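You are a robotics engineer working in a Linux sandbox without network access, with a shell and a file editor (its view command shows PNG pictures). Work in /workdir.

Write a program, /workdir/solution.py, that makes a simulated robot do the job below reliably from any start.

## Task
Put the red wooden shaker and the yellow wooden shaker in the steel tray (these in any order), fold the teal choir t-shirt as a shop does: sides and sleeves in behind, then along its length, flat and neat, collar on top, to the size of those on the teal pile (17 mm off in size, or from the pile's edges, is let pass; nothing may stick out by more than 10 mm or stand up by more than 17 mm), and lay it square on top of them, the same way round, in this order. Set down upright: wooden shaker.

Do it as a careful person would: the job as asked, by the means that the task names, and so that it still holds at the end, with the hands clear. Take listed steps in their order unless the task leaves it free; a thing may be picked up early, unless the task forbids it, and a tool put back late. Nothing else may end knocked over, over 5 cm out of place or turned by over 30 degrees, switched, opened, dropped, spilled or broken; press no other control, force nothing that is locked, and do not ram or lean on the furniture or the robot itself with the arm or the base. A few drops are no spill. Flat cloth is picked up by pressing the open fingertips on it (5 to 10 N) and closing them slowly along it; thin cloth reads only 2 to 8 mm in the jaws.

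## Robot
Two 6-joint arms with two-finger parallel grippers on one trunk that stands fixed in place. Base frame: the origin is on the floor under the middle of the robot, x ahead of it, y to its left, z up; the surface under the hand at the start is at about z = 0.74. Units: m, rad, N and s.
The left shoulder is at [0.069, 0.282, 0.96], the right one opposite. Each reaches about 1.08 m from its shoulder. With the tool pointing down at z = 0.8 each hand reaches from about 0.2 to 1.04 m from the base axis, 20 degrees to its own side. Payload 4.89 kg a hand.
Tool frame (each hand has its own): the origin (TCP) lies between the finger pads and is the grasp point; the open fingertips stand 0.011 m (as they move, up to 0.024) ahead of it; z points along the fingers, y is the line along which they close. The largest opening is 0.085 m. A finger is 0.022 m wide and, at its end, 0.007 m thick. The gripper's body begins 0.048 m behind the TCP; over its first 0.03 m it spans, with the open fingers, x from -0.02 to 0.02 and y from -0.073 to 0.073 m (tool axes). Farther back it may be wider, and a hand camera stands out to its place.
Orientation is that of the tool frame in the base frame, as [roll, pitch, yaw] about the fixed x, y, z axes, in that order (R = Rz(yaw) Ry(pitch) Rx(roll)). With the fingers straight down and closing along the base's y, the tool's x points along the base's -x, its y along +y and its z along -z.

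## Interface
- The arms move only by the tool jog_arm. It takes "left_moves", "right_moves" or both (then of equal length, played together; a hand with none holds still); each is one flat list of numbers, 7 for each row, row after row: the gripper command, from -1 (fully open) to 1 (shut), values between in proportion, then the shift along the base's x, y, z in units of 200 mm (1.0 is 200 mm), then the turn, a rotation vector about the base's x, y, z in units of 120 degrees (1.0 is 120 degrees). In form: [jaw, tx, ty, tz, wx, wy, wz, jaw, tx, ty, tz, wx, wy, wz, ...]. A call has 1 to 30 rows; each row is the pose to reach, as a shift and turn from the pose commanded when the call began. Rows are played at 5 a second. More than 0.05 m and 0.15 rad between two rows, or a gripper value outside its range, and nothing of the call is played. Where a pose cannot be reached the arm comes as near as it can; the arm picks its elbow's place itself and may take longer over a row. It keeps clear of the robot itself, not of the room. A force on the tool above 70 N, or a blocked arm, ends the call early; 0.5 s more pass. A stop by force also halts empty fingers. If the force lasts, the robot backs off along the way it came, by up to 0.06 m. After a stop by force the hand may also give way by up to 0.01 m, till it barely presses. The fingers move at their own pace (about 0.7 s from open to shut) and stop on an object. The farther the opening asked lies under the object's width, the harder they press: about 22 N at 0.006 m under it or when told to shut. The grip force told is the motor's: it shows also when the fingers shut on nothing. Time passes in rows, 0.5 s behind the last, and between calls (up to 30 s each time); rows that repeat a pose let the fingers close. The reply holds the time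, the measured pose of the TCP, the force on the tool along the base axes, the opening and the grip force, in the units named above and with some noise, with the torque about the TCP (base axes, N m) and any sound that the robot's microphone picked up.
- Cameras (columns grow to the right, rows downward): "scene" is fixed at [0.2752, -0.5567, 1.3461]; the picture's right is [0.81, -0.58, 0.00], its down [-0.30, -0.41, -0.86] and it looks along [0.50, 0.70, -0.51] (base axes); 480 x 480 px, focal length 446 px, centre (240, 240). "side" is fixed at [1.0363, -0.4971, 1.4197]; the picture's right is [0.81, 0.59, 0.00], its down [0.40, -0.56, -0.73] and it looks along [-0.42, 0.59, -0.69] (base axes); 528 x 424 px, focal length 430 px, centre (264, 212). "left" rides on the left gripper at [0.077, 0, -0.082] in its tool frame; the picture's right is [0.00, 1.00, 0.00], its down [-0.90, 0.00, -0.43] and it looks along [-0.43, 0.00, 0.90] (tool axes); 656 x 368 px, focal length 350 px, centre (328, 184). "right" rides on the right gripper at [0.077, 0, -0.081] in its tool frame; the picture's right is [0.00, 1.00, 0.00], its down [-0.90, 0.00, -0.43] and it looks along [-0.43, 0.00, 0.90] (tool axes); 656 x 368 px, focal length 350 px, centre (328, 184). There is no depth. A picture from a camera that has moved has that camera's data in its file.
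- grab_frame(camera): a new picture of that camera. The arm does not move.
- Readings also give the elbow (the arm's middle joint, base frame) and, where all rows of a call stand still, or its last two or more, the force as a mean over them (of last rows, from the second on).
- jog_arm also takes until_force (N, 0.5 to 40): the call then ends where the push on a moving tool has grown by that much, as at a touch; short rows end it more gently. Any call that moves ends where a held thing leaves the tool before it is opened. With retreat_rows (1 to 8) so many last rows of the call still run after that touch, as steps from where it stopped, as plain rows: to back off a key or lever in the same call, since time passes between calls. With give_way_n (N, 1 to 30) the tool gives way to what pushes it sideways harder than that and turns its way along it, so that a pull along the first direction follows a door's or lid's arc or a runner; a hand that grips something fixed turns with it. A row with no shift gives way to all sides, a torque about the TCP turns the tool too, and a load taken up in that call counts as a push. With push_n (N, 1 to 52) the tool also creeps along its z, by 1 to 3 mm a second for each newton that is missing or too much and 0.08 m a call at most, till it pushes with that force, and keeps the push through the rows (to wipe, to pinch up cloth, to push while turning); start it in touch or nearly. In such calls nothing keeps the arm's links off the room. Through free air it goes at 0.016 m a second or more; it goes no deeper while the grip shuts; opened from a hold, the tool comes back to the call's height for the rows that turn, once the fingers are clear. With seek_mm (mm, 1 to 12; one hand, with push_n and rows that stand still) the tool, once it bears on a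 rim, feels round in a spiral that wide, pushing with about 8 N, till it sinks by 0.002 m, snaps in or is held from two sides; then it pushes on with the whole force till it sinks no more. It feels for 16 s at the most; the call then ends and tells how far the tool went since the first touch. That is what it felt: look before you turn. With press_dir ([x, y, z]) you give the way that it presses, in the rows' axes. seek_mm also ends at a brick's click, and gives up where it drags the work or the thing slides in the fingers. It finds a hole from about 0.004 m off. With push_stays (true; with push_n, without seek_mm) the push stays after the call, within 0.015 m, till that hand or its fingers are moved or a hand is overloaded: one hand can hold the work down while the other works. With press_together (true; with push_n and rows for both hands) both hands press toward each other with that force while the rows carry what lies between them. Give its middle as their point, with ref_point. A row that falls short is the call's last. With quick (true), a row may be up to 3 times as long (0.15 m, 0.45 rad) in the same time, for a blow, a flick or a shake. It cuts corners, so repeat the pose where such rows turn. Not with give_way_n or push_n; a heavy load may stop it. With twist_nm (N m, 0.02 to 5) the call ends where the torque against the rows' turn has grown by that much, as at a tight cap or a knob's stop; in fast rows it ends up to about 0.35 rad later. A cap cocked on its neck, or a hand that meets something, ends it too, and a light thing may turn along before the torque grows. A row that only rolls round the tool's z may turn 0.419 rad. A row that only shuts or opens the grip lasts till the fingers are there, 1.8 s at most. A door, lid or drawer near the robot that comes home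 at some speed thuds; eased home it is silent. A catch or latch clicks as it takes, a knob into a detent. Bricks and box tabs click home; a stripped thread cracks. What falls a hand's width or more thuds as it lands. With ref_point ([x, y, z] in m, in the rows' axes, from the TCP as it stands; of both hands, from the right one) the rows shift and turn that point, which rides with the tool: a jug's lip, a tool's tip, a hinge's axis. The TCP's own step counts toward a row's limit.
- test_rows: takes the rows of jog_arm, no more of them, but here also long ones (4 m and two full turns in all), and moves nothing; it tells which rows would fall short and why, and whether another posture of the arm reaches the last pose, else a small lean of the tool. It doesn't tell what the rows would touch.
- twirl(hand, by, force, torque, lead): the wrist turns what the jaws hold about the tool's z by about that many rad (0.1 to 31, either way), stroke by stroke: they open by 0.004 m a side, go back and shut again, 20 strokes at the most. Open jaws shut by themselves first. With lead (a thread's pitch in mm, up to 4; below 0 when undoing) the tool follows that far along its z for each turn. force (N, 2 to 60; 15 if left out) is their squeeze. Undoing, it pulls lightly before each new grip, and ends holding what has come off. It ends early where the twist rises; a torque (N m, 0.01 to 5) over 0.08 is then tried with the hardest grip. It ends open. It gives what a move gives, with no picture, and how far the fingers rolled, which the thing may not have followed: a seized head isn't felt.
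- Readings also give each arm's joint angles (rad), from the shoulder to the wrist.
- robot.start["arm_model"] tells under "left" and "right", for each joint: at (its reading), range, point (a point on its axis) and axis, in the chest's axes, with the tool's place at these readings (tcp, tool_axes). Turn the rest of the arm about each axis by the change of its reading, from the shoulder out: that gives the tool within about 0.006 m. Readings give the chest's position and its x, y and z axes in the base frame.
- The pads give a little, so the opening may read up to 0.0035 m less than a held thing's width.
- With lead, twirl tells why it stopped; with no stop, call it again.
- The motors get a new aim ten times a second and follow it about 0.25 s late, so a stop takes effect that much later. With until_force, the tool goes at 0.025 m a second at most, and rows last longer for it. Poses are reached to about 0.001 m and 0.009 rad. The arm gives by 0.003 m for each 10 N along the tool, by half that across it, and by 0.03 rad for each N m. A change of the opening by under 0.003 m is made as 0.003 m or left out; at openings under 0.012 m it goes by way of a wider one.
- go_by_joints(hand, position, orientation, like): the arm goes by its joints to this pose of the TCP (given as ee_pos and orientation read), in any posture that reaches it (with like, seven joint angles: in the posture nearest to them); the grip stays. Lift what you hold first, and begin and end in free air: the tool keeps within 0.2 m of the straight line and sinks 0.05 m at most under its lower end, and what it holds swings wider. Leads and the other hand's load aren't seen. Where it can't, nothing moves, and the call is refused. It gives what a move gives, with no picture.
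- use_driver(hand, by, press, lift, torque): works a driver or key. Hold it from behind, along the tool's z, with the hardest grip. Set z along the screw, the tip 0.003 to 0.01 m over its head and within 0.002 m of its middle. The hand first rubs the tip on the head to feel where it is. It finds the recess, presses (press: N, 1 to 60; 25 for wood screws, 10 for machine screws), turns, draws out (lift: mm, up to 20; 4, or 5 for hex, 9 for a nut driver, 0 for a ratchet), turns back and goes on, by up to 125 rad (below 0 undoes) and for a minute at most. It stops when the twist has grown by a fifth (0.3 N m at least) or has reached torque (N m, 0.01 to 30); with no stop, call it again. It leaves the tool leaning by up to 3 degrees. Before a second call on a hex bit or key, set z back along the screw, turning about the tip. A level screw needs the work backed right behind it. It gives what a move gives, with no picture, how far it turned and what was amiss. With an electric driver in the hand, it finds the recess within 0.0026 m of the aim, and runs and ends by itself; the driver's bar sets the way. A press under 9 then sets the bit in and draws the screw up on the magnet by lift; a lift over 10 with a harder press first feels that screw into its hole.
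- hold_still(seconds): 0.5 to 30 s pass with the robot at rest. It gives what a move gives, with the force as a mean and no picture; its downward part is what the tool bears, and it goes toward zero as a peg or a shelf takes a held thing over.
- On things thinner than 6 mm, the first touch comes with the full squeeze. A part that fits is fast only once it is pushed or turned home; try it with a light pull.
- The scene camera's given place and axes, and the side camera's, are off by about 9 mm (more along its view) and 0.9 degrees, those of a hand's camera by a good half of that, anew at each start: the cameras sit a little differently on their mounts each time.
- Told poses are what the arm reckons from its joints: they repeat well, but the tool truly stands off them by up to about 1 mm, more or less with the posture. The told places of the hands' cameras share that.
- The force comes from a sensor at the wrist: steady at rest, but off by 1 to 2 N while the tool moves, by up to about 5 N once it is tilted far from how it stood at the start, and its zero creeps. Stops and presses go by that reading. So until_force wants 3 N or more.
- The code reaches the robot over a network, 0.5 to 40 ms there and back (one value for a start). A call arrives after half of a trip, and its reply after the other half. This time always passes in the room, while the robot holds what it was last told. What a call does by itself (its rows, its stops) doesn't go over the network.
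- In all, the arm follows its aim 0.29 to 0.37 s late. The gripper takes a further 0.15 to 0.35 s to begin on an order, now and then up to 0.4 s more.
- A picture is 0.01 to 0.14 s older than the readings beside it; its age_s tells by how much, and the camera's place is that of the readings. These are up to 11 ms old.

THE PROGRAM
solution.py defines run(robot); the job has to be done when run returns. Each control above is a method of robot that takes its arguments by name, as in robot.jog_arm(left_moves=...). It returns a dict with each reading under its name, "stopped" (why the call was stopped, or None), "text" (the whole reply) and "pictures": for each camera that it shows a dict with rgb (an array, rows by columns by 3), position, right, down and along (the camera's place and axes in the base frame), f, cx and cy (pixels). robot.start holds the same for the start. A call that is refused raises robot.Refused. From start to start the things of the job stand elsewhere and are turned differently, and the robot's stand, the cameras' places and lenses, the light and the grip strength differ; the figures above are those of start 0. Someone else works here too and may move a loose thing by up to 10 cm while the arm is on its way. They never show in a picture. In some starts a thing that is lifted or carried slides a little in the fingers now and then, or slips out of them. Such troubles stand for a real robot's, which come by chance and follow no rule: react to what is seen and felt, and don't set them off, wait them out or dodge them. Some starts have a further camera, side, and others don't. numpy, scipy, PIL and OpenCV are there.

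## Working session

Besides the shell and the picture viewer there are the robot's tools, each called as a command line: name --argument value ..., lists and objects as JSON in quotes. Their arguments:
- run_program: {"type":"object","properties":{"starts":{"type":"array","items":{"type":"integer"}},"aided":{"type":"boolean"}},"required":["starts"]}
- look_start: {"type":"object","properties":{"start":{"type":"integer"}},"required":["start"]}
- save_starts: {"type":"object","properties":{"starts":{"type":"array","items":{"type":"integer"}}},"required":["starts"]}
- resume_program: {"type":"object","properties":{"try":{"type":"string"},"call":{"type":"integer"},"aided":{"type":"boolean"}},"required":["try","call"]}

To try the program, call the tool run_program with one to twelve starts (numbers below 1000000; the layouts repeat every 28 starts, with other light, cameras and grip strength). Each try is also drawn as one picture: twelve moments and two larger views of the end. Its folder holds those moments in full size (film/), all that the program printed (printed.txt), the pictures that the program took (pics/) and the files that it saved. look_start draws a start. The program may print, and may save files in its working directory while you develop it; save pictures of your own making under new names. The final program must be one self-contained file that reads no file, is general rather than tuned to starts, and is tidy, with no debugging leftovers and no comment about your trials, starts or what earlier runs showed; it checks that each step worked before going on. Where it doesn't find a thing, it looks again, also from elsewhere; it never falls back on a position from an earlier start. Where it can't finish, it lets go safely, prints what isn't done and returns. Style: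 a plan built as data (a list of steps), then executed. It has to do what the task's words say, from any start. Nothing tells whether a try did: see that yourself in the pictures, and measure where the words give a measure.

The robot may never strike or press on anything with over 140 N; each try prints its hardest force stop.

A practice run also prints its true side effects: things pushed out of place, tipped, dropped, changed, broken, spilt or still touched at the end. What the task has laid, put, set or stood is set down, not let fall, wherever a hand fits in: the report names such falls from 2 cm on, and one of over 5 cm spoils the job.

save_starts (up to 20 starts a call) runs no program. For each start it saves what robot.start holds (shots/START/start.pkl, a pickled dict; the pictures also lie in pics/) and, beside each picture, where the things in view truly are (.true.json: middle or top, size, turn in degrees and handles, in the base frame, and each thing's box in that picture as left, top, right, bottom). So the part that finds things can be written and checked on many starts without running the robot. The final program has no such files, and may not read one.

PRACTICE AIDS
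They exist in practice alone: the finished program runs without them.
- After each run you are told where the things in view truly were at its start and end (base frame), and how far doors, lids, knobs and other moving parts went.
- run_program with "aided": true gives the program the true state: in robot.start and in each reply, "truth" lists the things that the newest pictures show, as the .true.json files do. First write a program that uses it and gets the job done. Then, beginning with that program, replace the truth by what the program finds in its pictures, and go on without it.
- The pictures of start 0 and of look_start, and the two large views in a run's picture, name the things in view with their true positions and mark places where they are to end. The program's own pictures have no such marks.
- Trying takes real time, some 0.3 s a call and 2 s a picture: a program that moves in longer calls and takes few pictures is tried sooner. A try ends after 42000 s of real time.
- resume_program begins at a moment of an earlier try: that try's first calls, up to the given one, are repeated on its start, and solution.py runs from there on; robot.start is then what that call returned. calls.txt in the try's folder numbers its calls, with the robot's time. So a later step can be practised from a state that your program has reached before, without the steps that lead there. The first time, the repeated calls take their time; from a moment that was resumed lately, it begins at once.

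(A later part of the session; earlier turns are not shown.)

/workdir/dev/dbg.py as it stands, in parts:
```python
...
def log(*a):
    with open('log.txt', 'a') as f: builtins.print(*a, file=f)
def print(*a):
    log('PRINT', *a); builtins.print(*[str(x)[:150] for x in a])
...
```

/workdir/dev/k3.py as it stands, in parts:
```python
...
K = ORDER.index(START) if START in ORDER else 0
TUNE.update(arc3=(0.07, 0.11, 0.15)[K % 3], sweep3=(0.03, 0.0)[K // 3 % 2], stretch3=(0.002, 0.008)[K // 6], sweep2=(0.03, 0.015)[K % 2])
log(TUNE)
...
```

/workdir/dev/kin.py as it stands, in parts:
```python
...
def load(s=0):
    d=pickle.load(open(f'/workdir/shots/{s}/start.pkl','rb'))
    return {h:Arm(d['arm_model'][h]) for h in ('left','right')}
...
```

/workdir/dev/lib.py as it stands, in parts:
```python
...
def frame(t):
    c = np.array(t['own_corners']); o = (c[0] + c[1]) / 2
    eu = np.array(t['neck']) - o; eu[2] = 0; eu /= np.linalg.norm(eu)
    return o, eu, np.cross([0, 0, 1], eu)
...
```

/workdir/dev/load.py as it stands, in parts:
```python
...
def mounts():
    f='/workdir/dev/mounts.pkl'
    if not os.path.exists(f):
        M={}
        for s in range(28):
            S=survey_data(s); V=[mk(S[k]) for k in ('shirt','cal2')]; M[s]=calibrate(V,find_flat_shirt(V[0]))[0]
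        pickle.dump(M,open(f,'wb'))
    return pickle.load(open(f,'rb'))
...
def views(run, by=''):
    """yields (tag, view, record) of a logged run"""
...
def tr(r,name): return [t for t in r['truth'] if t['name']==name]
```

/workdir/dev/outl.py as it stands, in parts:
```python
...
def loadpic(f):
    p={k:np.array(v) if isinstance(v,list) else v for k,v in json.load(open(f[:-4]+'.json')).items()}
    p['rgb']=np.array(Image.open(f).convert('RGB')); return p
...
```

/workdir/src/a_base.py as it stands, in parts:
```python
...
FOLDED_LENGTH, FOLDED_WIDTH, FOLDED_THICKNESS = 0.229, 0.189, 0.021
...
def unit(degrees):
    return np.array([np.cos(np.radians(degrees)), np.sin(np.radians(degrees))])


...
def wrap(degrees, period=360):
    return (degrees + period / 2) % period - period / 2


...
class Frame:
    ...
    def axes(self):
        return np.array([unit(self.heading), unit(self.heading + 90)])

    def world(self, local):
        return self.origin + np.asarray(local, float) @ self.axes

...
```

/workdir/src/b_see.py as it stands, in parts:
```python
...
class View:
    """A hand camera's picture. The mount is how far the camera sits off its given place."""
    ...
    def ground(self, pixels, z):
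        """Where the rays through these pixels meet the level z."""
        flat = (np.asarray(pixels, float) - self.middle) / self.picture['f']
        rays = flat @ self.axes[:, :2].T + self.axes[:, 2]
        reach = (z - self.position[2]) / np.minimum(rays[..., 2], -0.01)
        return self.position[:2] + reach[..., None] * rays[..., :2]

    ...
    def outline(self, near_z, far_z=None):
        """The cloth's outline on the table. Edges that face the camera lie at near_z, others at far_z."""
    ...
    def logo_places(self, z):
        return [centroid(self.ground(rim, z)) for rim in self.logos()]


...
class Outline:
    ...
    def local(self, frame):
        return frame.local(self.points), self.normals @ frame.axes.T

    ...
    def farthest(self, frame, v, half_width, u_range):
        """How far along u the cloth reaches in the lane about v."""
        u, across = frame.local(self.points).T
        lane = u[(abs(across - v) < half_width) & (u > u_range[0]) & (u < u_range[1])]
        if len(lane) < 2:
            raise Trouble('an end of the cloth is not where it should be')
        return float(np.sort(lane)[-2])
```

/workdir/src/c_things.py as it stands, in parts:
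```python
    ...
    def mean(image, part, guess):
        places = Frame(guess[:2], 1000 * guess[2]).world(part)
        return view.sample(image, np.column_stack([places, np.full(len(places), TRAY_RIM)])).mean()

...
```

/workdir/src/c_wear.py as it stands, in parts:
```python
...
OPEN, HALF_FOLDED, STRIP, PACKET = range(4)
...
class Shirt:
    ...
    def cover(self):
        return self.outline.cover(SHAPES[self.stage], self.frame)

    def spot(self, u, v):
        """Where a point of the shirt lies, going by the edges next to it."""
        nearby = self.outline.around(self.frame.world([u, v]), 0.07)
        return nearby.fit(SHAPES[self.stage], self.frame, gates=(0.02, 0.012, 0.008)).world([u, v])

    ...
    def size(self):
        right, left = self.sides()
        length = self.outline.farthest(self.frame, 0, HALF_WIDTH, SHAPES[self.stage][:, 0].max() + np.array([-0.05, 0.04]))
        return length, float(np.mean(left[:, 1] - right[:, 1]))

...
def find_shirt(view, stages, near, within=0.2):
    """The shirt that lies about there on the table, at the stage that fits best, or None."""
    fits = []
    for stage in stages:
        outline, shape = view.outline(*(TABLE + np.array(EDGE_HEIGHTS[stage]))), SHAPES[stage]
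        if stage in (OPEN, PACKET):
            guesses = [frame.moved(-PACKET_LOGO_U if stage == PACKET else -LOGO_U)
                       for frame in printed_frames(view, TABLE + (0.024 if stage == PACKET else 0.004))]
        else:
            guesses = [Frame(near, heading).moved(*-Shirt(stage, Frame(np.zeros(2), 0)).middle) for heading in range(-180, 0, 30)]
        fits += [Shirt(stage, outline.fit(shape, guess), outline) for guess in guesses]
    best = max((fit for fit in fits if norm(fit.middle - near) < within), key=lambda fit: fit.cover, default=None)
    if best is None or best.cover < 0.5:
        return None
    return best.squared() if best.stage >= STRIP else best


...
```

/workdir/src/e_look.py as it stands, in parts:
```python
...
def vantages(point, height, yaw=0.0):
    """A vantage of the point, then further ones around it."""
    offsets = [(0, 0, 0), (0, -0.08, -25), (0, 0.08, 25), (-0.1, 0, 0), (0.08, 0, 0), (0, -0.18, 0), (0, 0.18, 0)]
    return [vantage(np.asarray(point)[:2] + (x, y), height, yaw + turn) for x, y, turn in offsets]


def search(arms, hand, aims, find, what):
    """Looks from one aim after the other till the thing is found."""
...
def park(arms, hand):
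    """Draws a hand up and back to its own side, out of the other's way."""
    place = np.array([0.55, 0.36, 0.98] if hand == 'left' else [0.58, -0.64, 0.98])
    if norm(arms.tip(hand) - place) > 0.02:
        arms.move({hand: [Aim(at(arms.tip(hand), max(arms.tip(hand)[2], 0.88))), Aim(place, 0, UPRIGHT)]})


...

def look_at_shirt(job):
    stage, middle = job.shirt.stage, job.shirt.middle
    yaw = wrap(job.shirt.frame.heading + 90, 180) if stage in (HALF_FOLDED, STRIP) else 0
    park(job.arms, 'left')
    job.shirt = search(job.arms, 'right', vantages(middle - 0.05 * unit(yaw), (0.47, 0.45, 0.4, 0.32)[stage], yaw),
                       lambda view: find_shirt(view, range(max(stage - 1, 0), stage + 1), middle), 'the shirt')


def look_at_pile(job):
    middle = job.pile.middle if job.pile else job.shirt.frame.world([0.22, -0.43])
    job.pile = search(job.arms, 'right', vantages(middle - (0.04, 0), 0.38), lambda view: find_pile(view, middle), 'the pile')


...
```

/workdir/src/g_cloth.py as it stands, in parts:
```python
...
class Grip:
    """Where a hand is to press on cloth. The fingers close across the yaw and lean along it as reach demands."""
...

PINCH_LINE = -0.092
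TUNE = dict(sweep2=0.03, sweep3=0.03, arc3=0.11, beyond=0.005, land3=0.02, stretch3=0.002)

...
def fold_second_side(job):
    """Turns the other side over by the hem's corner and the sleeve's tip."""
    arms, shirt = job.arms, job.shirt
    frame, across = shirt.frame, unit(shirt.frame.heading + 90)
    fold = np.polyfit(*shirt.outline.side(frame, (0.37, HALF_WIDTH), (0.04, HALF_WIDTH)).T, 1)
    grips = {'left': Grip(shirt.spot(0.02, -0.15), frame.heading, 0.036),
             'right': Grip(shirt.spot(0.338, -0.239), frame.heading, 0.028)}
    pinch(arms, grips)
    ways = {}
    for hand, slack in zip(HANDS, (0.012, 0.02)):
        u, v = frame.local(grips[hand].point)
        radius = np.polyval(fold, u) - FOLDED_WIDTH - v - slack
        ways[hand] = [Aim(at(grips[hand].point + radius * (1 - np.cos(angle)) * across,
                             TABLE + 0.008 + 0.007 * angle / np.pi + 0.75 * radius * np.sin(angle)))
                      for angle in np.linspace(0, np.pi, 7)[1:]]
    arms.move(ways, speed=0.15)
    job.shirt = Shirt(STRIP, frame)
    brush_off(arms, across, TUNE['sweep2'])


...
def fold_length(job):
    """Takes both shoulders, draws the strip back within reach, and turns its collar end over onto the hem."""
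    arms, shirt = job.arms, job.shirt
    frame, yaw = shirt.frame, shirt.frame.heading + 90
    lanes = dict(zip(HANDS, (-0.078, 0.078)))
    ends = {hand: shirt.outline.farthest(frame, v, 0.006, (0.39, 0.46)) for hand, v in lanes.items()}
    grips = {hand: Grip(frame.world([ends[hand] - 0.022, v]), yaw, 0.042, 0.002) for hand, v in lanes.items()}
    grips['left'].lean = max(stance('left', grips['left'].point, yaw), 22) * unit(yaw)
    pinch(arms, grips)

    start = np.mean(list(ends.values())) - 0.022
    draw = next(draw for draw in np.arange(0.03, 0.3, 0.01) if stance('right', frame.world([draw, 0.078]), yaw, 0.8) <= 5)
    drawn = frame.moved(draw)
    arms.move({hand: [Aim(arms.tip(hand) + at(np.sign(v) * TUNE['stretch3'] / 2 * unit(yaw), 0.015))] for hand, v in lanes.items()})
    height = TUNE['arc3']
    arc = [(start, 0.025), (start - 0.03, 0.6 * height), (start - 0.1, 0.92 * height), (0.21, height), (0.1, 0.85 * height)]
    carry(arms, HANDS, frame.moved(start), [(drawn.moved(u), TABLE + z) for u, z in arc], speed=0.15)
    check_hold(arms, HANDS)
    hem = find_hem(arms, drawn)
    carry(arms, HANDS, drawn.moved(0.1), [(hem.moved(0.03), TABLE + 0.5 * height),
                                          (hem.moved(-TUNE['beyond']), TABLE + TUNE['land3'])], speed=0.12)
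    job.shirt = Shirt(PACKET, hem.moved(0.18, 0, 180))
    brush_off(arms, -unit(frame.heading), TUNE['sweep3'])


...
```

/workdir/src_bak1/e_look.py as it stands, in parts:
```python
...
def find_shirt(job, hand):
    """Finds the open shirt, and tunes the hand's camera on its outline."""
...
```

View /workdir/dev/m.png

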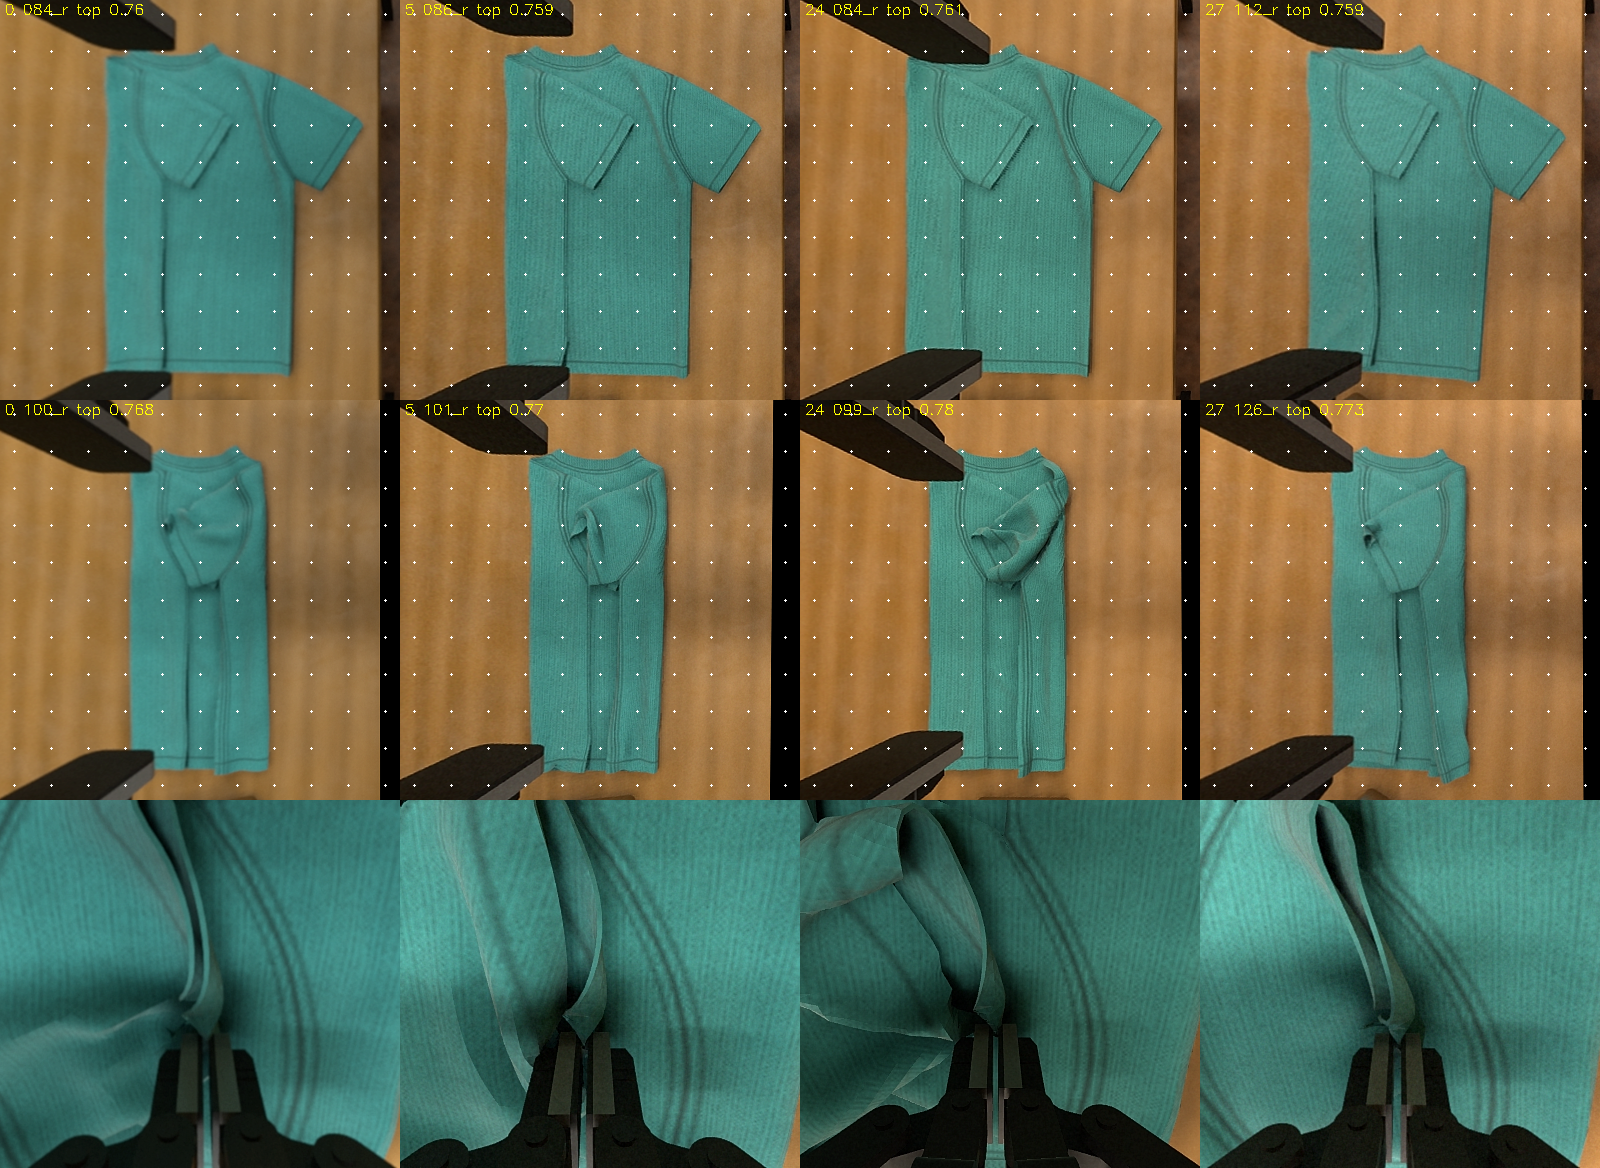

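```bash
cd /workdir; cat > dev/t13.py <<'E'
import re,glob,sys,json,numpy as np
np.set_printoptions(precision=1,suppress=True)
for d in sorted(glob.glob(f'/workdir/runs/{sys.argv[1]}_start*'),key=lambda d:int(d.split('start')[-1])):
    L=open(d+'/log.txt').read().split('\n')
    def hands(l): return {h:(np.array(p.split(),float),float(w),eval(F)) for h,p,w,F in re.findall(r'([lr]): \[([^\]]*)\] y=\S+ l=\S+ w=(\S+) F=(\[[^\]]*\])',l)}
    T=lambda l: eval('('+l.split('teal choir t')[1].replace(']] [',']], [').replace('] 0.','], 0.')+')')
    i=[i for i,l in enumerate(L) if 'fold_second_side/pinch' in l][0]; H=hands(L[i]); H0=hands(L[i-1])
    t=T([l for l in L[:i] if 'T teal' in l][-1]); c=np.array(t[0]); tip=c[2+c[2:,0].argmin()]; hem=c[c[:2,0].argmin()]
    j=[j for j,l in enumerate(L) if j>i and 'find_shirt (2' in l][0]; t2=T([l for l in L[:j] if 'T teal' in l][-1])
    print(d.split('start')[-1],'R bite',(H['r'][0]-tip)[:2]*1000,'w',H['r'][1],'F0',H0['r'][2][2],'| L',(H['l'][0]-hem)[:2]*1000,H['l'][1],'| top',t2[2],L[j].split('array')[-1],[hands(l).get('l',hands(l).get('r'))[1] for l in L if 'fold_first_side/pinch' in l], L[0][L[0].find('sweep2'):][:16])
E
python3 dev/t13.py 024; grep -v "     T\|find_t" runs/024_start27/log.txt | sed -n '1,/fold_first_side/p' | cut -c1-150 | grep -v "park\|LOOK\|search" | sed -n '1,45p'
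```

```text
0 R bite [14.  9.] w 0.0019 F0 5.4 | L [ 13. -20.] 0.0084 | top 0.768 ([0.44 , 0.185])) [0.0041, 0.0031] sweep2': 0.03, '
1 R bite [12. 10.] w 0.002 F0 3.4 | L [ 17. -19.] 0.0071 | top 0.763 ([0.44 , 0.182])) [0.0041, 0.0032] sweep2': 0.015, 
2 R bite [14. 10.] w 0.0035 F0 8.4 | L [ 17. -18.] 0.0084 | top 0.771 ([0.442, 0.184])) [0.0041, 0.0032] sweep2': 0.03, '
3 R bite [14. 10.] w 0.0021 F0 5.7 | L [ 15. -19.] 0.0036 | top 0.764 ([0.44, 0.18])) [0.0027, 0.0036] sweep2': 0.015, 
4 R bite [12. 11.] w 0.0024 F0 5.2 | L [ 18. -19.] 0.0039 | top 0.765 ([0.437, 0.18 ])) [0.0039, 0.0033] sweep2': 0.03, '
5 R bite [17. 13.] w 0.002 F0 6.8 | L [ 20. -16.] 0.0048 | top 0.77 ([0.44, 0.18])) [0.0031, 0.0036] sweep2': 0.015, 
8 R bite [14. 11.] w 0.0029 F0 8.2 | L [ 18. -19.] 0.0031 | top 0.768 ([0.44 , 0.181])) [0.0043, 0.0072] sweep2': 0.03, '
9 R bite [15.  9.] w 0.0021 F0 6.6 | L [ 15. -18.] 0.0028 | top 0.773 ([0.436, 0.179])) [0.0028, 0.0028] sweep2': 0.015, 
13 R bite [14. 10.] w 0.0022 F0 5.7 | L [ 16. -19.] 0.004 | top 0.769 ([0.439, 0.179])) [0.0036, 0.0032] sweep2': 0.03, '
19 R bite [15.  9.] w 0.0023 F0 2.0 | L [ 18. -18.] 0.003 | top 0.768 ([0.441, 0.179])) [0.0042, 0.0027] sweep2': 0.015, 
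24 R bite [13. 12.] w 0.0015 F0 6.0 | L [ 17. -17.] 0.0036 | top 0.78 ([0.437, 0.183])) [0.0032, 0.0029] sweep2': 0.03, '
27 R bite [14. 10.] w 0.0024 F0 5.2 | L [ 18. -19.] 0.0032 | top 0.773 ([0.435, 0.179])) [0.0028, 0.0032] sweep2': 0.015, 
{'sweep2': 0.015, 'sweep3': 0.0, 'arc3': 0.15, 'beyond': 0.005, 'land3': 0.02, 'stretch3': 0.008}
      find_shirt (0, array([ 0.6153, -0.3254]), np.float64(2.3), 'cover', 0.84, '')
[4] survey/tune_camera t=6.6 real=10 r: [ 0.806 -0.276  0.944] y=-80 l=1 w=0.0852 F=[-0.6, 0.0, -0.3] 
      find_pile (3, array([ 0.764 , -0.7893]), np.float64(26.0), 'cover', 0.91, array([0.226, 0.186]))
      find_shirt (0, array([ 0.6087, -0.3192]), np.float64(2.9), 'cover', 0.71, '')
[11] survey/tune_camera t=18.5 real=35 l: [ 0.799 -0.267  0.945] y=-80 l=28 w=0.0852 F=[0.7, -0.2, -0.1] 
[27] move_shaker/take_shaker t=35.6 real=67 l: [ 0.726 -0.029  0.844] y=-4 l=5 w=0.0852 F=[0.3, 0.0, 0.3] 
[29] move_shaker/take_shaker t=37.3 real=70 l: [ 0.727 -0.03   0.824] y=-4 l=5 w=0.0764 F=[0.2, 0.0, 0.4] 
[30] move_shaker/take_shaker t=40.8 real=76 l: [ 0.733 -0.03   0.754] y=-4 l=5 w=0.0764 F=[0.4, -0.1, 0.7] 
[31] move_shaker/take_shaker t=43.1 real=81 l: [ 0.733 -0.03   0.754] y=-4 l=5 w=0.042 F=[0.3, -0.3, 0.4] 
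[33] put_shaker_in_tray/move_shaker t=45.1 real=86 l: [0.791 0.006 0.799] y=-34 l=5 w=0.042 F=[0.2, -0.3, -0.3] 
[35] put_shaker_in_tray/move_shaker t=47.2 real=91 l: [0.92  0.085 0.798] y=-34 l=5 w=0.042 F=[-0.3, -0.3, -0.6] 
[36] move_shaker/set_down t=49.9 real=97 l: [0.92  0.085 0.758] y=-34 l=5 w=0.042 F=[0.5, -0.6, 1.1] stopped in row 2 (left hand): the force on the to
[37] move_shaker/release_shaker t=51.2 real=100 l: [0.92  0.085 0.758] y=-34 l=5 w=0.0564 F=[0.3, 0.2, 0.7] 
[38] move_shaker/release_shaker t=52.5 real=102 l: [0.92  0.085 0.838] y=-34 l=5 w=0.0564 F=[0.2, 0.0, -0.2] 
[55] move_shaker/take_shaker t=71.1 real=139 l: [ 0.661 -0.054  0.844] y=-38 l=0 w=0.0852 F=[0.4, -0.1, 0.4] 
[57] move_shaker/take_shaker t=72.8 real=142 l: [ 0.661 -0.055  0.824] y=-38 l=0 w=0.0764 F=[0.2, 0.0, 0.4] 
[58] move_shaker/take_shaker t=76.3 real=149 l: [ 0.66  -0.055  0.754] y=-38 l=0 w=0.0764 F=[0.5, 0.2, 0.6] 
[59] move_shaker/take_shaker t=78.5 real=153 l: [ 0.66  -0.055  0.754] y=-38 l=0 w=0.0416 F=[0.2, 0.2, 0.6] 
[61] put_shaker_in_tray/move_shaker t=80.9 real=159 l: [0.771 0.02  0.799] y=-35 l=0 w=0.0416 F=[-0.1, 0.1, -0.6] 
[63] put_shaker_in_tray/move_shaker t=82.5 real=164 l: [0.847 0.073 0.798] y=-35 l=0 w=0.0416 F=[0.0, -0.1, -0.6] 
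[64] move_shaker/set_down t=85.1 real=172 l: [0.849 0.073 0.758] y=-35 l=0 w=0.0416 F=[0.6, -0.3, 0.7] stopped in row 2 (left hand): the force on the 
[65] move_shaker/release_shaker t=86.4 real=176 l: [0.848 0.073 0.758] y=-35 l=0 w=0.056 F=[0.4, 0.1, 0.8] 
[66] move_shaker/release_shaker t=87.7 real=178 l: [0.849 0.073 0.838] y=-35 l=0 w=0.056 F=[-0.2, 0.0, -0.2] 
      find_shirt (0, array([ 0.6105, -0.3252]), np.float64(2.5), 'cover', 0.83, '')
```

```bash
cd /workdir; python3 - <<'E'
e=open('src/e_look.py').read()
old=e[e.index('def look_at_shirt'):e.index('def look_at_pile')]
e=e.replace(old,'''def look_at_shirt(job):
    stage, middle = job.shirt.stage, job.shirt.middle
    yaw = wrap(job.shirt.frame.heading + 90, 180) if stage in (HALF_FOLDED, STRIP) else 0
    height, ahead = [(0.47, -0.05), (0.46, 0), (0.4, 0.045), (0.33, -0.015)][stage]
    park(job.arms, 'left')
    job.shirt = search(job.arms, 'right', vantages(middle + ahead * unit(yaw), height, yaw),
                       lambda view: find_shirt(view, range(max(stage - 1, 0), stage + 1), middle), 'the shirt')


''')
open('src/e_look.py','w').write(e)
g=open('src/g_cloth.py').read()
g=g.replace('PINCH_LINE = -0.092','PINCH_LINE = -0.097').replace('shirt.spot(0.338, -0.239)',"shirt.spot(*TUNE['sleeve'])").replace("TUNE = dict(","TUNE = dict(sleeve=(0.344, -0.238), slack2=0.02, ")
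g=g.replace("np.polyval(fold, u) - FOLDED_WIDTH - v - slack","np.polyval(fold, u) - FOLDED_WIDTH - 0.003 - v - slack").replace("(0.012, 0.02))","(0.012, TUNE['slack2']))")
g=g.replace("""    ends = {hand: shirt.outline.farthest(frame, v, 0.006, (0.39, 0.46)) for hand, v in lanes.items()}
    grips = {hand: Grip(frame.world([ends[hand] - 0.022, v]), yaw, 0.042, 0.002) for hand, v in lanes.items()}
""","""    ends = {hand: shirt.outline.reach(frame, v, 0.427) for hand, v in lanes.items()}
    grips = {hand: Grip(frame.world([ends[hand] - TUNE['bite3'], v]), yaw, 0.042, 0.002) for hand, v in lanes.items()}
""").replace("start = np.mean(list(ends.values())) - 0.022","start = np.mean(list(ends.values())) - TUNE['bite3']").replace("TUNE = dict(","TUNE = dict(bite3=0.02, ")
open('src/g_cloth.py','w').write(g)
b=open('src/b_see.py').read()
b+='''
    def reach(self, frame, v, usual):
        """Where the end of the cloth crosses the lane about v; as usual, if it is not seen there."""
        u, across = frame.local(self.points).T
        lane = u[(abs(across - v) < 0.006) & (abs(u - usual) < 0.025) & (self.normals @ unit(frame.heading) > 0.5)]
        return float(np.median(lane)) if len(lane) else usual
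'''
open('src/b_see.py','w').write(b)
E
cat > dev/t14.py <<'E'
exec(open('/workdir/dev/load.py').read())
np.set_printoptions(precision=3,suppress=True); M=mounts()
for tag,v,r in views('024','look_at_shirt'):
    t=tr(r,'teal choir t-shirt')[0]
    if v.axes[1,0]**2>0.8 or r['n']<95 or r['n']%7: continue
    s=find_shirt(v,[1,2],np.array(t['centre'][:2])); print(tag,s.stage,[round(s.outline.reach(s.frame,x,0.427),3) for x in (-.078,0,.078)],s.frame.local(t['neck']))
for s in (1,8,9,13,14):
    f=sorted(glob.glob(f'/workdir/runs/019_start{s}/pics/*.png'))[-1]; p=loadpic(f)
    C=np.array([p['right'],p['down'],p['along']]).T; T=np.array([[0,1,0],[-.9,0,-.43],[-.43,0,.9]]).T; R=C@np.linalg.inv(T)
    v=View(p,(np.array(p['position'])-R@[0.077,0,-0.081],R),0.085,M[s])
    try:
        k=find_shirt(v,[2,3],v.ground(v.middle,0.75)); print(s,k and (k.stage,k.frame,k.cover,k.size(),k.frame.local(v.logo_places(0.765))))
    except Trouble as e: print(s,e)
E
python3 dev/t14.py
```

```text
024_start27:144 2 [0.419, 0.425, 0.427] [ 0.428 -0.007]
1 (3, Frame(origin=array([ 0.832, -0.053]), heading=np.float64(-92.86903644944557)), 0.7804878048780488, (0.21145614965516107, 0.1931028960155264), array([[0.075, 0.002]]))
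8 (3, Frame(origin=array([ 0.845, -0.106]), heading=np.float64(-92.52590504558117)), 0.6463414634146342, (0.22469917099023057, 0.19781349864474845), array([[ 0.075, -0.012]]))
9 None
13 (3, Frame(origin=array([ 0.874, -0.15 ]), heading=np.float64(-96.03654446708462)), 0.43902439024390244, (0.21634460978121464, 0.20907205628422598), array([[ 0.073, -0.013]]))
14 None
```

```bash
cd /workdir; sed -i 's/return self.outline.cover(SHAPES\[self.stage\], self.frame)/return self.outline.cover(SHAPES[self.stage], self.frame, 0.012 if self.stage == PACKET else 0.008)/; s/best.cover < 0.5:/best.cover < 0.45:/' src/c_wear.py
sed -i "s/sweep2=(0.03, 0.015)\[K % 2\])/sweep2=0.03, slack2=(0.02, 0.013)[K % 2], sleeve=((0.344, -0.238), (0.349, -0.233))[K \/\/ 2 % 2])/" dev/k3.py; cat dev/k3.py | head -5
cat src/*.py dev/dbg.py dev/k3.py > solution.py; python3 -c "exec(open('solution.py').read())"; rm -f log.txt; python3 dev/t14.py | tail -5 | cut -c1-200
```

```text
ORDER = [0, 1, 2, 3, 4, 5, 8, 9, 13, 19, 24, 27]
K = ORDER.index(START) if START in ORDER else 0
TUNE.update(arc3=(0.07, 0.11, 0.15)[K % 3], sweep3=(0.03, 0.0)[K // 3 % 2], stretch3=(0.002, 0.008)[K // 6], sweep2=0.03, slack2=(0.02, 0.013)[K % 2], sleeve=((0.344, -0.238), (0.349, -0.233))[K // 2 % 2])
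log(TUNE)
1 (3, Frame(origin=array([ 0.832, -0.053]), heading=np.float64(-92.86903644944557)), 0.8292682926829268, (0.21145614965516107, 0.1931028960155264), array([[0.075, 0.002]]))
8 (3, Frame(origin=array([ 0.845, -0.106]), heading=np.float64(-92.52590504558117)), 0.7682926829268293, (0.22469917099023057, 0.19781349864474845), array([[ 0.075, -0.012]]))
9 (3, Frame(origin=array([ 0.811, -0.167]), heading=np.float64(-82.90721669949498)), 0.573170731707317, (0.203303408856206, 0.2131701529808131), array([[ 0.071, -0.018]]))
13 (3, Frame(origin=array([ 0.874, -0.15 ]), heading=np.float64(-96.03654446708462)), 0.8170731707317073, (0.21634460978121464, 0.20907205628422598), array([[ 0.073, -0.013]]))
14 an edge of the cloth is not where it should be
```

run_program --starts '[0,1,2,3,4,5,8,9,13,19,24,27]' --aided true

```text
start 0: the program ran to its end; ended at 259 s after 149 calls; force stops 0; side effects: none; picture: runs/025_start0/film.png
truly, at the start (base frame, m): wooden shaker middle [0.663, 0.058, 0.77], turned -112.0 degrees; choir tray top [0.825, 0.125, 0.744], turned -78.0 degrees; wooden shaker middle [0.667, 0.221, 0.77], turned -91.0 degrees; teal choir t-shirt middle [0.882, -0.23, 0.742], its own corners (two of the hem, then the upper outer ends) [[0.65, -0.064, 0.742], [0.651, -0.397, 0.742], [0.997, -0.482, 0.743], [0.996, 0.022, 0.743]], the middle of its top edge [1.085, -0.23, 0.742], 100% lying open; steel tray middle [0.825, 0.125, 0.755], turned -78.0 degrees
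truly, at the end (base frame, m): wooden shaker middle [0.854, 0.105, 0.774], turned -68.0 degrees; choir tray top [0.825, 0.125, 0.744], turned -78.0 degrees; wooden shaker middle [0.794, 0.144, 0.774], turned -54.0 degrees; teal choir t-shirt middle [0.884, -0.661, 0.794], its own corners (two of the hem, then the upper outer ends) [[0.993, -0.649, 0.79], [0.961, -0.725, 0.784], [0.923, -0.614, 0.796], [0.907, -0.683, 0.786]], the middle of its top edge [0.983, -0.684, 0.783], 27% lying open; folded teal t-shirt middle [0.898, -0.655, 0.771], turned -106.0 degrees; folded teal t-shirt middle [0.897, -0.651, 0.75], turned -109.0 degrees; steel tray middle [0.825, 0.125, 0.755], turned -78.0 degrees
put the shakers in the tray: the yellow shaker was put back
The job is done.

start 1: the program ran to its end; ended at 294 s after 152 calls; force stops 0; side effects: none; picture: runs/025_start1/film.png
truly, at the start (base frame, m): wooden shaker middle [0.69, 0.114, 0.77], turned 63.0 degrees; choir tray top [0.882, 0.179, 0.744], turned -119.0 degrees; wooden shaker middle [0.701, 0.212, 0.77], turned -56.0 degrees; teal choir t-shirt middle [0.867, -0.204, 0.742], its own corners (two of the hem, then the upper outer ends) [[0.639, -0.033, 0.742], [0.632, -0.366, 0.742], [0.977, -0.459, 0.743], [0.986, 0.046, 0.743]], the middle of its top edge [1.07, -0.208, 0.742], 100% lying open; steel tray middle [0.882, 0.179, 0.755], turned -119.0 degrees
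truly, at the end (base frame, m): wooden shaker middle [0.847, 0.169, 0.774], turned 60.0 degrees; choir tray top [0.882, 0.179, 0.744], turned -119.0 degrees; wooden shaker middle [0.915, 0.189, 0.774], turned -53.0 degrees; teal choir t-shirt middle [0.749, -0.611, 0.794], its own corners (two of the hem, then the upper outer ends) [[0.817, -0.573, 0.79], [0.826, -0.626, 0.79], [0.783, -0.554, 0.798], [0.792, -0.634, 0.789]], the middle of its top edge [0.864, -0.602, 0.783], 29% lying open; folded teal t-shirt middle [0.758, -0.599, 0.771], turned -85.0 degrees; folded teal t-shirt middle [0.759, -0.593, 0.75], turned -87.0 degrees
put the shakers in the tray: stopped in row 6 (left hand): the held thing left the tool; the commanded pose is now the measured one
fold the second side in: the right hand has no cloth in it
The job is done.

start 2: the program ran to its end; ended at 246 s after 128 calls; force stops 0; side effects: none; picture: runs/025_start2/film.png
truly, at the start (base frame, m): wooden shaker middle [0.769, 0.044, 0.77], turned -81.0 degrees; choir tray top [0.887, 0.21, 0.744], turned -104.0 degrees; wooden shaker middle [0.659, 0.119, 0.77], turned -114.0 degrees; teal choir t-shirt middle [0.866, -0.153, 0.742], its own corners (two of the hem, then the upper outer ends) [[0.64, 0.02, 0.742], [0.63, -0.312, 0.742], [0.973, -0.409, 0.743], [0.989, 0.095, 0.743]], the middle of its top edge [1.069, -0.16, 0.742], 100% lying open; steel tray middle [0.887, 0.21, 0.755], turned -104.0 degrees
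truly, at the end (base frame, m): wooden shaker middle [0.916, 0.227, 0.774], turned -64.0 degrees; choir tray top [0.887, 0.21, 0.744], turned -104.0 degrees; wooden shaker middle [0.855, 0.19, 0.774], turned -101.0 degrees; teal choir t-shirt middle [0.849, -0.6, 0.794], its own corners (two of the hem, then the upper outer ends) [[0.918, -0.581, 0.791], [0.913, -0.648, 0.795], [0.889, -0.564, 0.804], [0.914, -0.512, 0.793]], the middle of its top edge [0.962, -0.63, 0.789], 29% lying open; folded teal t-shirt middle [0.862, -0.6, 0.771], turned -104.0 degrees; folded teal t-shirt middle [0.863, -0.586, 0.75], turned -108.0 degrees; steel tray middle [0.887, 0.21, 0.755], turned -104.0 degrees
The job is done.

start 3: the program ran to its end; ended at 269 s after 142 calls; force stops 0; side effects: none; picture: runs/025_start3/film.png
truly, at the start (base frame, m): wooden shaker middle [0.714, 0.067, 0.77], turned -5.0 degrees; choir tray top [0.864, 0.08, 0.744], turned -91.0 degrees; wooden shaker middle [0.781, 0.203, 0.77], turned -81.0 degrees; teal choir t-shirt middle [0.891, -0.274, 0.742], its own corners (two of the hem, then the upper outer ends) [[0.662, -0.104, 0.742], [0.657, -0.437, 0.742], [1.002, -0.528, 0.743], [1.009, -0.023, 0.743]], the middle of its top edge [1.094, -0.277, 0.742], 100% lying open; steel tray middle [0.864, 0.08, 0.755], turned -91.0 degrees
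truly, at the end (base frame, m): wooden shaker middle [0.836, 0.055, 0.774], turned 8.0 degrees; choir tray top [0.864, 0.08, 0.744], turned -91.0 degrees; wooden shaker middle [0.886, 0.104, 0.774], turned -65.0 degrees; teal choir t-shirt middle [0.818, -0.741, 0.795], its own corners (two of the hem, then the upper outer ends) [[0.927, -0.682, 0.796], [0.921, -0.745, 0.793], [0.846, -0.676, 0.798], [0.826, -0.748, 0.786]], the middle of its top edge [0.909, -0.74, 0.794], 25% lying open; folded teal t-shirt middle [0.824, -0.723, 0.771], turned -79.0 degrees; folded teal t-shirt middle [0.823, -0.713, 0.75], turned -82.0 degrees
put the shakers in the tray: the red shaker is not where it was
The job is done.

start 4: the program ran to its end; ended at 276 s after 140 calls; force stops 0; side effects: none; picture: runs/025_start4/film.png
truly, at the start (base frame, m): wooden shaker middle [0.711, 0.088, 0.77], turned -154.0 degrees; choir tray top [0.861, 0.188, 0.744], turned -104.0 degrees; wooden shaker middle [0.719, 0.255, 0.77], turned -54.0 degrees; teal choir t-shirt middle [0.893, -0.209, 0.742], its own corners (two of the hem, then the upper outer ends) [[0.668, -0.033, 0.742], [0.655, -0.366, 0.742], [0.997, -0.465, 0.743], [1.018, 0.039, 0.743]], the middle of its top edge [1.096, -0.217, 0.742], 100% lying open
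truly, at the end (base frame, m): wooden shaker middle [0.829, 0.169, 0.774], turned -141.0 degrees; choir tray top [0.861, 0.188, 0.744], turned -104.0 degrees; wooden shaker middle [0.89, 0.207, 0.774], turned -53.0 degrees; teal choir t-shirt middle [0.888, -0.663, 0.795], its own corners (two of the hem, then the upper outer ends) [[0.969, -0.619, 0.791], [0.967, -0.697, 0.789], [0.93, -0.615, 0.796], [0.924, -0.658, 0.786]], the middle of its top edge [1.004, -0.671, 0.783], 28% lying open; folded teal t-shirt middle [0.898, -0.673, 0.771], turned -87.0 degrees; folded teal t-shirt middle [0.896, -0.653, 0.75], turned -96.0 degrees; steel tray middle [0.861, 0.188, 0.755], turned -104.0 degrees
fold the second side in: the right hand has no cloth in it
The job is done.

start 5: the program ran to its end; ended at 312 s after 160 calls; force stops 0; side effects: none; picture: runs/025_start5/film.png
truly, at the start (base frame, m): wooden shaker middle [0.672, -0.021, 0.77], turned -70.0 degrees; choir tray top [0.869, 0.104, 0.744], turned -84.0 degrees; wooden shaker middle [0.656, 0.197, 0.77], turned -129.0 degrees; teal choir t-shirt middle [0.866, -0.213, 0.742], its own corners (two of the hem, then the upper outer ends) [[0.634, -0.048, 0.742], [0.635, -0.38, 0.742], [0.982, -0.465, 0.743], [0.98, 0.039, 0.743]], the middle of its top edge [1.069, -0.213, 0.742], 100% lying open; steel tray middle [0.869, 0.104, 0.755], turned -84.0 degrees
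truly, at the end (base frame, m): wooden shaker middle [0.896, 0.083, 0.774], turned -29.0 degrees; choir tray top [0.869, 0.104, 0.744], turned -84.0 degrees; wooden shaker middle [0.84, 0.127, 0.774], turned -103.0 degrees; teal choir t-shirt middle [0.846, -0.674, 0.794], its own corners (two of the hem, then the upper outer ends) [[0.927, -0.625, 0.79], [0.9, -0.72, 0.799], [0.904, -0.643, 0.8], [0.894, -0.689, 0.795]], the middle of its top edge [0.952, -0.717, 0.783], 30% lying open; folded teal t-shirt middle [0.854, -0.687, 0.771], turned -110.0 degrees; folded teal t-shirt middle [0.858, -0.663, 0.75], turned -115.0 degrees
fold the second side in: the right hand has no cloth in it
fold the second side in: the right hand has no cloth in it
The job is done.

start 8: the program ran to its end; ended at 244 s after 136 calls; force stops 0; side effects: none; picture: runs/025_start8/film.png
truly, at the start (base frame, m): wooden shaker middle [0.691, 0.031, 0.77], turned -102.0 degrees; choir tray top [0.856, 0.115, 0.744], turned -111.0 degrees; wooden shaker middle [0.708, 0.236, 0.77], turned -60.0 degrees; teal choir t-shirt middle [0.878, -0.203, 0.742], its own corners (two of the hem, then the upper outer ends) [[0.648, -0.034, 0.742], [0.645, -0.367, 0.742], [0.99, -0.457, 0.743], [0.995, 0.048, 0.743]], the middle of its top edge [1.081, -0.206, 0.742], 100% lying open; steel tray middle [0.856, 0.115, 0.755], turned -111.0 degrees
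truly, at the end (base frame, m): wooden shaker middle [0.87, 0.082, 0.774], turned -91.0 degrees; choir tray top [0.856, 0.115, 0.744], turned -111.0 degrees; wooden shaker middle [0.842, 0.146, 0.774], turned -65.0 degrees; teal choir t-shirt middle [0.823, -0.651, 0.794], its own corners (two of the hem, then the upper outer ends) [[0.93, -0.647, 0.792], [0.898, -0.715, 0.789], [0.877, -0.619, 0.795], [0.827, -0.661, 0.787]], the middle of its top edge [0.921, -0.693, 0.785], 27% lying open; folded teal t-shirt middle [0.835, -0.66, 0.771], turned -112.0 degrees; folded teal t-shirt middle [0.838, -0.638, 0.75], turned -120.0 degrees
The job is done.

start 9: the program ran to its end; ended at 240 s after 128 calls; force stops 0; side effects: none; picture: runs/025_start9/film.png
truly, at the start (base frame, m): wooden shaker middle [0.69, -0.027, 0.77], turned -94.0 degrees; choir tray top [0.863, 0.051, 0.744], turned -92.0 degrees; wooden shaker middle [0.708, 0.158, 0.77], turned -67.0 degrees; teal choir t-shirt middle [0.902, -0.267, 0.742], its own corners (two of the hem, then the upper outer ends) [[0.67, -0.102, 0.742], [0.671, -0.435, 0.742], [1.018, -0.519, 0.743], [1.016, -0.014, 0.743]], the middle of its top edge [1.105, -0.266, 0.742], 100% lying open; steel tray middle [0.863, 0.051, 0.755], turned -92.0 degrees
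truly, at the end (base frame, m): wooden shaker middle [0.885, 0.023, 0.774], turned -61.0 degrees; choir tray top [0.863, 0.051, 0.744], turned -92.0 degrees; wooden shaker middle [0.836, 0.076, 0.774], turned -48.0 degrees; teal choir t-shirt middle [0.816, -0.697, 0.795], its own corners (two of the hem, then the upper outer ends) [[0.896, -0.653, 0.791], [0.89, -0.708, 0.789], [0.87, -0.644, 0.801], [0.815, -0.651, 0.791]], the middle of its top edge [0.929, -0.696, 0.783], 27% lying open; folded teal t-shirt middle [0.828, -0.679, 0.771], turned -92.0 degrees; folded teal t-shirt middle [0.827, -0.678, 0.75], turned -95.0 degrees
The job is done.

start 13: the program ran to its end; ended at 248 s after 128 calls; force stops 0; side effects: none; picture: runs/025_start13/film.png
truly, at the start (base frame, m): wooden shaker middle [0.703, 0.009, 0.77], turned -114.0 degrees; choir tray top [0.832, 0.058, 0.744], turned -87.0 degrees; wooden shaker middle [0.667, 0.134, 0.77], turned -25.0 degrees; teal choir t-shirt middle [0.836, -0.255, 0.742], its own corners (two of the hem, then the upper outer ends) [[0.61, -0.08, 0.742], [0.599, -0.413, 0.742], [0.942, -0.511, 0.743], [0.959, -0.006, 0.743]], the middle of its top edge [1.039, -0.261, 0.742], 100% lying open; steel tray middle [0.832, 0.058, 0.755], turned -87.0 degrees; folded teal t-shirt middle [0.823, -0.68, 0.771], turned -89.0 degrees; folded teal t-shirt middle [0.822, -0.677, 0.75], turned -92.0 degrees
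truly, at the end (base frame, m): wooden shaker middle [0.858, 0.033, 0.774], turned -78.0 degrees; choir tray top [0.832, 0.058, 0.744], turned -87.0 degrees; wooden shaker middle [0.805, 0.081, 0.774], turned 2.0 degrees; teal choir t-shirt middle [0.808, -0.692, 0.795], its own corners (two of the hem, then the upper outer ends) [[0.874, -0.635, 0.792], [0.884, -0.715, 0.797], [0.847, -0.648, 0.805], [0.816, -0.626, 0.791]], the middle of its top edge [0.924, -0.685, 0.783], 29% lying open; folded teal t-shirt middle [0.826, -0.694, 0.771], turned -84.0 degrees; folded teal t-shirt middle [0.822, -0.677, 0.75], turned -92.0 degrees
The job is done.

start 19: the program ran to its end; ended at 224 s after 121 calls; force stops 0; side effects: none; picture: runs/025_start19/film.png
truly, at the start (base frame, m): wooden shaker middle [0.715, 0.174, 0.77], turned 158.0 degrees; choir tray top [0.872, 0.274, 0.744], turned -96.0 degrees; wooden shaker middle [0.677, 0.312, 0.77], turned -76.0 degrees; teal choir t-shirt middle [0.866, -0.13, 0.742], its own corners (two of the hem, then the upper outer ends) [[0.635, 0.036, 0.742], [0.634, -0.297, 0.742], [0.981, -0.383, 0.743], [0.981, 0.122, 0.743]], the middle of its top edge [1.069, -0.13, 0.742], 100% lying open
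truly, at the end (base frame, m): wooden shaker middle [0.893, 0.247, 0.774], turned 173.0 degrees; choir tray top [0.872, 0.274, 0.744], turned -96.0 degrees; wooden shaker middle [0.849, 0.301, 0.774], turned -71.0 degrees; teal choir t-shirt middle [0.732, -0.329, 0.752], its own corners (two of the hem, then the upper outer ends) [[0.808, -0.264, 0.75], [0.828, -0.312, 0.749], [0.743, -0.264, 0.756], [0.783, -0.352, 0.749]], the middle of its top edge [0.831, -0.29, 0.746], 27% lying open; folded teal t-shirt middle [0.827, -0.534, 0.771], turned -68.0 degrees; folded teal t-shirt middle [0.824, -0.531, 0.75], turned -71.0 degrees; steel tray middle [0.872, 0.274, 0.755], turned -96.0 degrees
lay it on the pile: stopped in row 2 (right hand): the held thing left the tool; the commanded pose is now the measured one
Not done: lay it on the pile; look

start 24: the program ran to its end; ended at 237 s after 128 calls; force stops 0; side effects: none; picture: runs/025_start24/film.png
truly, at the start (base frame, m): wooden shaker middle [0.708, 0.084, 0.77], turned -61.0 degrees; choir tray top [0.861, 0.19, 0.744], turned -90.0 degrees; wooden shaker middle [0.699, 0.211, 0.77], turned 176.0 degrees; teal choir t-shirt middle [0.891, -0.183, 0.742], its own corners (two of the hem, then the upper outer ends) [[0.658, -0.018, 0.742], [0.661, -0.351, 0.742], [1.007, -0.435, 0.743], [1.004, 0.07, 0.743]], the middle of its top edge [1.094, -0.182, 0.742], 100% lying open; steel tray middle [0.861, 0.19, 0.755], turned -90.0 degrees
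truly, at the end (base frame, m): wooden shaker middle [0.834, 0.165, 0.774], turned -33.0 degrees; choir tray top [0.861, 0.19, 0.744], turned -90.0 degrees; wooden shaker middle [0.886, 0.216, 0.774], turned -166.0 degrees; teal choir t-shirt middle [0.832, -0.601, 0.794], its own corners (two of the hem, then the upper outer ends) [[0.915, -0.608, 0.791], [0.894, -0.657, 0.789], [0.891, -0.572, 0.797], [0.872, -0.592, 0.79]], the middle of its top edge [0.93, -0.648, 0.783], 28% lying open; folded teal t-shirt middle [0.845, -0.599, 0.771], turned -118.0 degrees; folded teal t-shirt middle [0.846, -0.583, 0.75], turned -122.0 degrees; steel tray middle [0.861, 0.19, 0.755], turned -90.0 degrees
The job is done.

start 27: the program ran to its end; ended at 264 s after 152 calls; force stops 0; side effects: none; picture: runs/025_start27/film.png
truly, at the start (base frame, m): wooden shaker middle [0.661, -0.055, 0.77], turned -77.0 degrees; choir tray top [0.885, 0.08, 0.744], turned -124.0 degrees; wooden shaker middle [0.731, -0.03, 0.77], turned -61.0 degrees; teal choir t-shirt middle [0.841, -0.316, 0.742], its own corners (two of the hem, then the upper outer ends) [[0.602, -0.161, 0.742], [0.618, -0.493, 0.742], [0.967, -0.563, 0.743], [0.944, -0.059, 0.743]], the middle of its top edge [1.044, -0.307, 0.742], 100% lying open
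truly, at the end (base frame, m): wooden shaker middle [0.848, 0.072, 0.774], turned -78.0 degrees; choir tray top [0.885, 0.08, 0.744], turned -124.0 degrees; wooden shaker middle [0.919, 0.086, 0.774], turned -91.0 degrees; teal choir t-shirt middle [0.875, -0.76, 0.794], its own corners (two of the hem, then the upper outer ends) [[0.93, -0.689, 0.79], [0.945, -0.755, 0.79], [0.907, -0.689, 0.802], [0.874, -0.672, 0.794]], the middle of its top edge [0.975, -0.718, 0.784], 27% lying open; folded teal t-shirt middle [0.868, -0.742, 0.771], turned -63.0 degrees; folded teal t-shirt middle [0.864, -0.743, 0.75], turned -66.0 degrees
The job is done.
```

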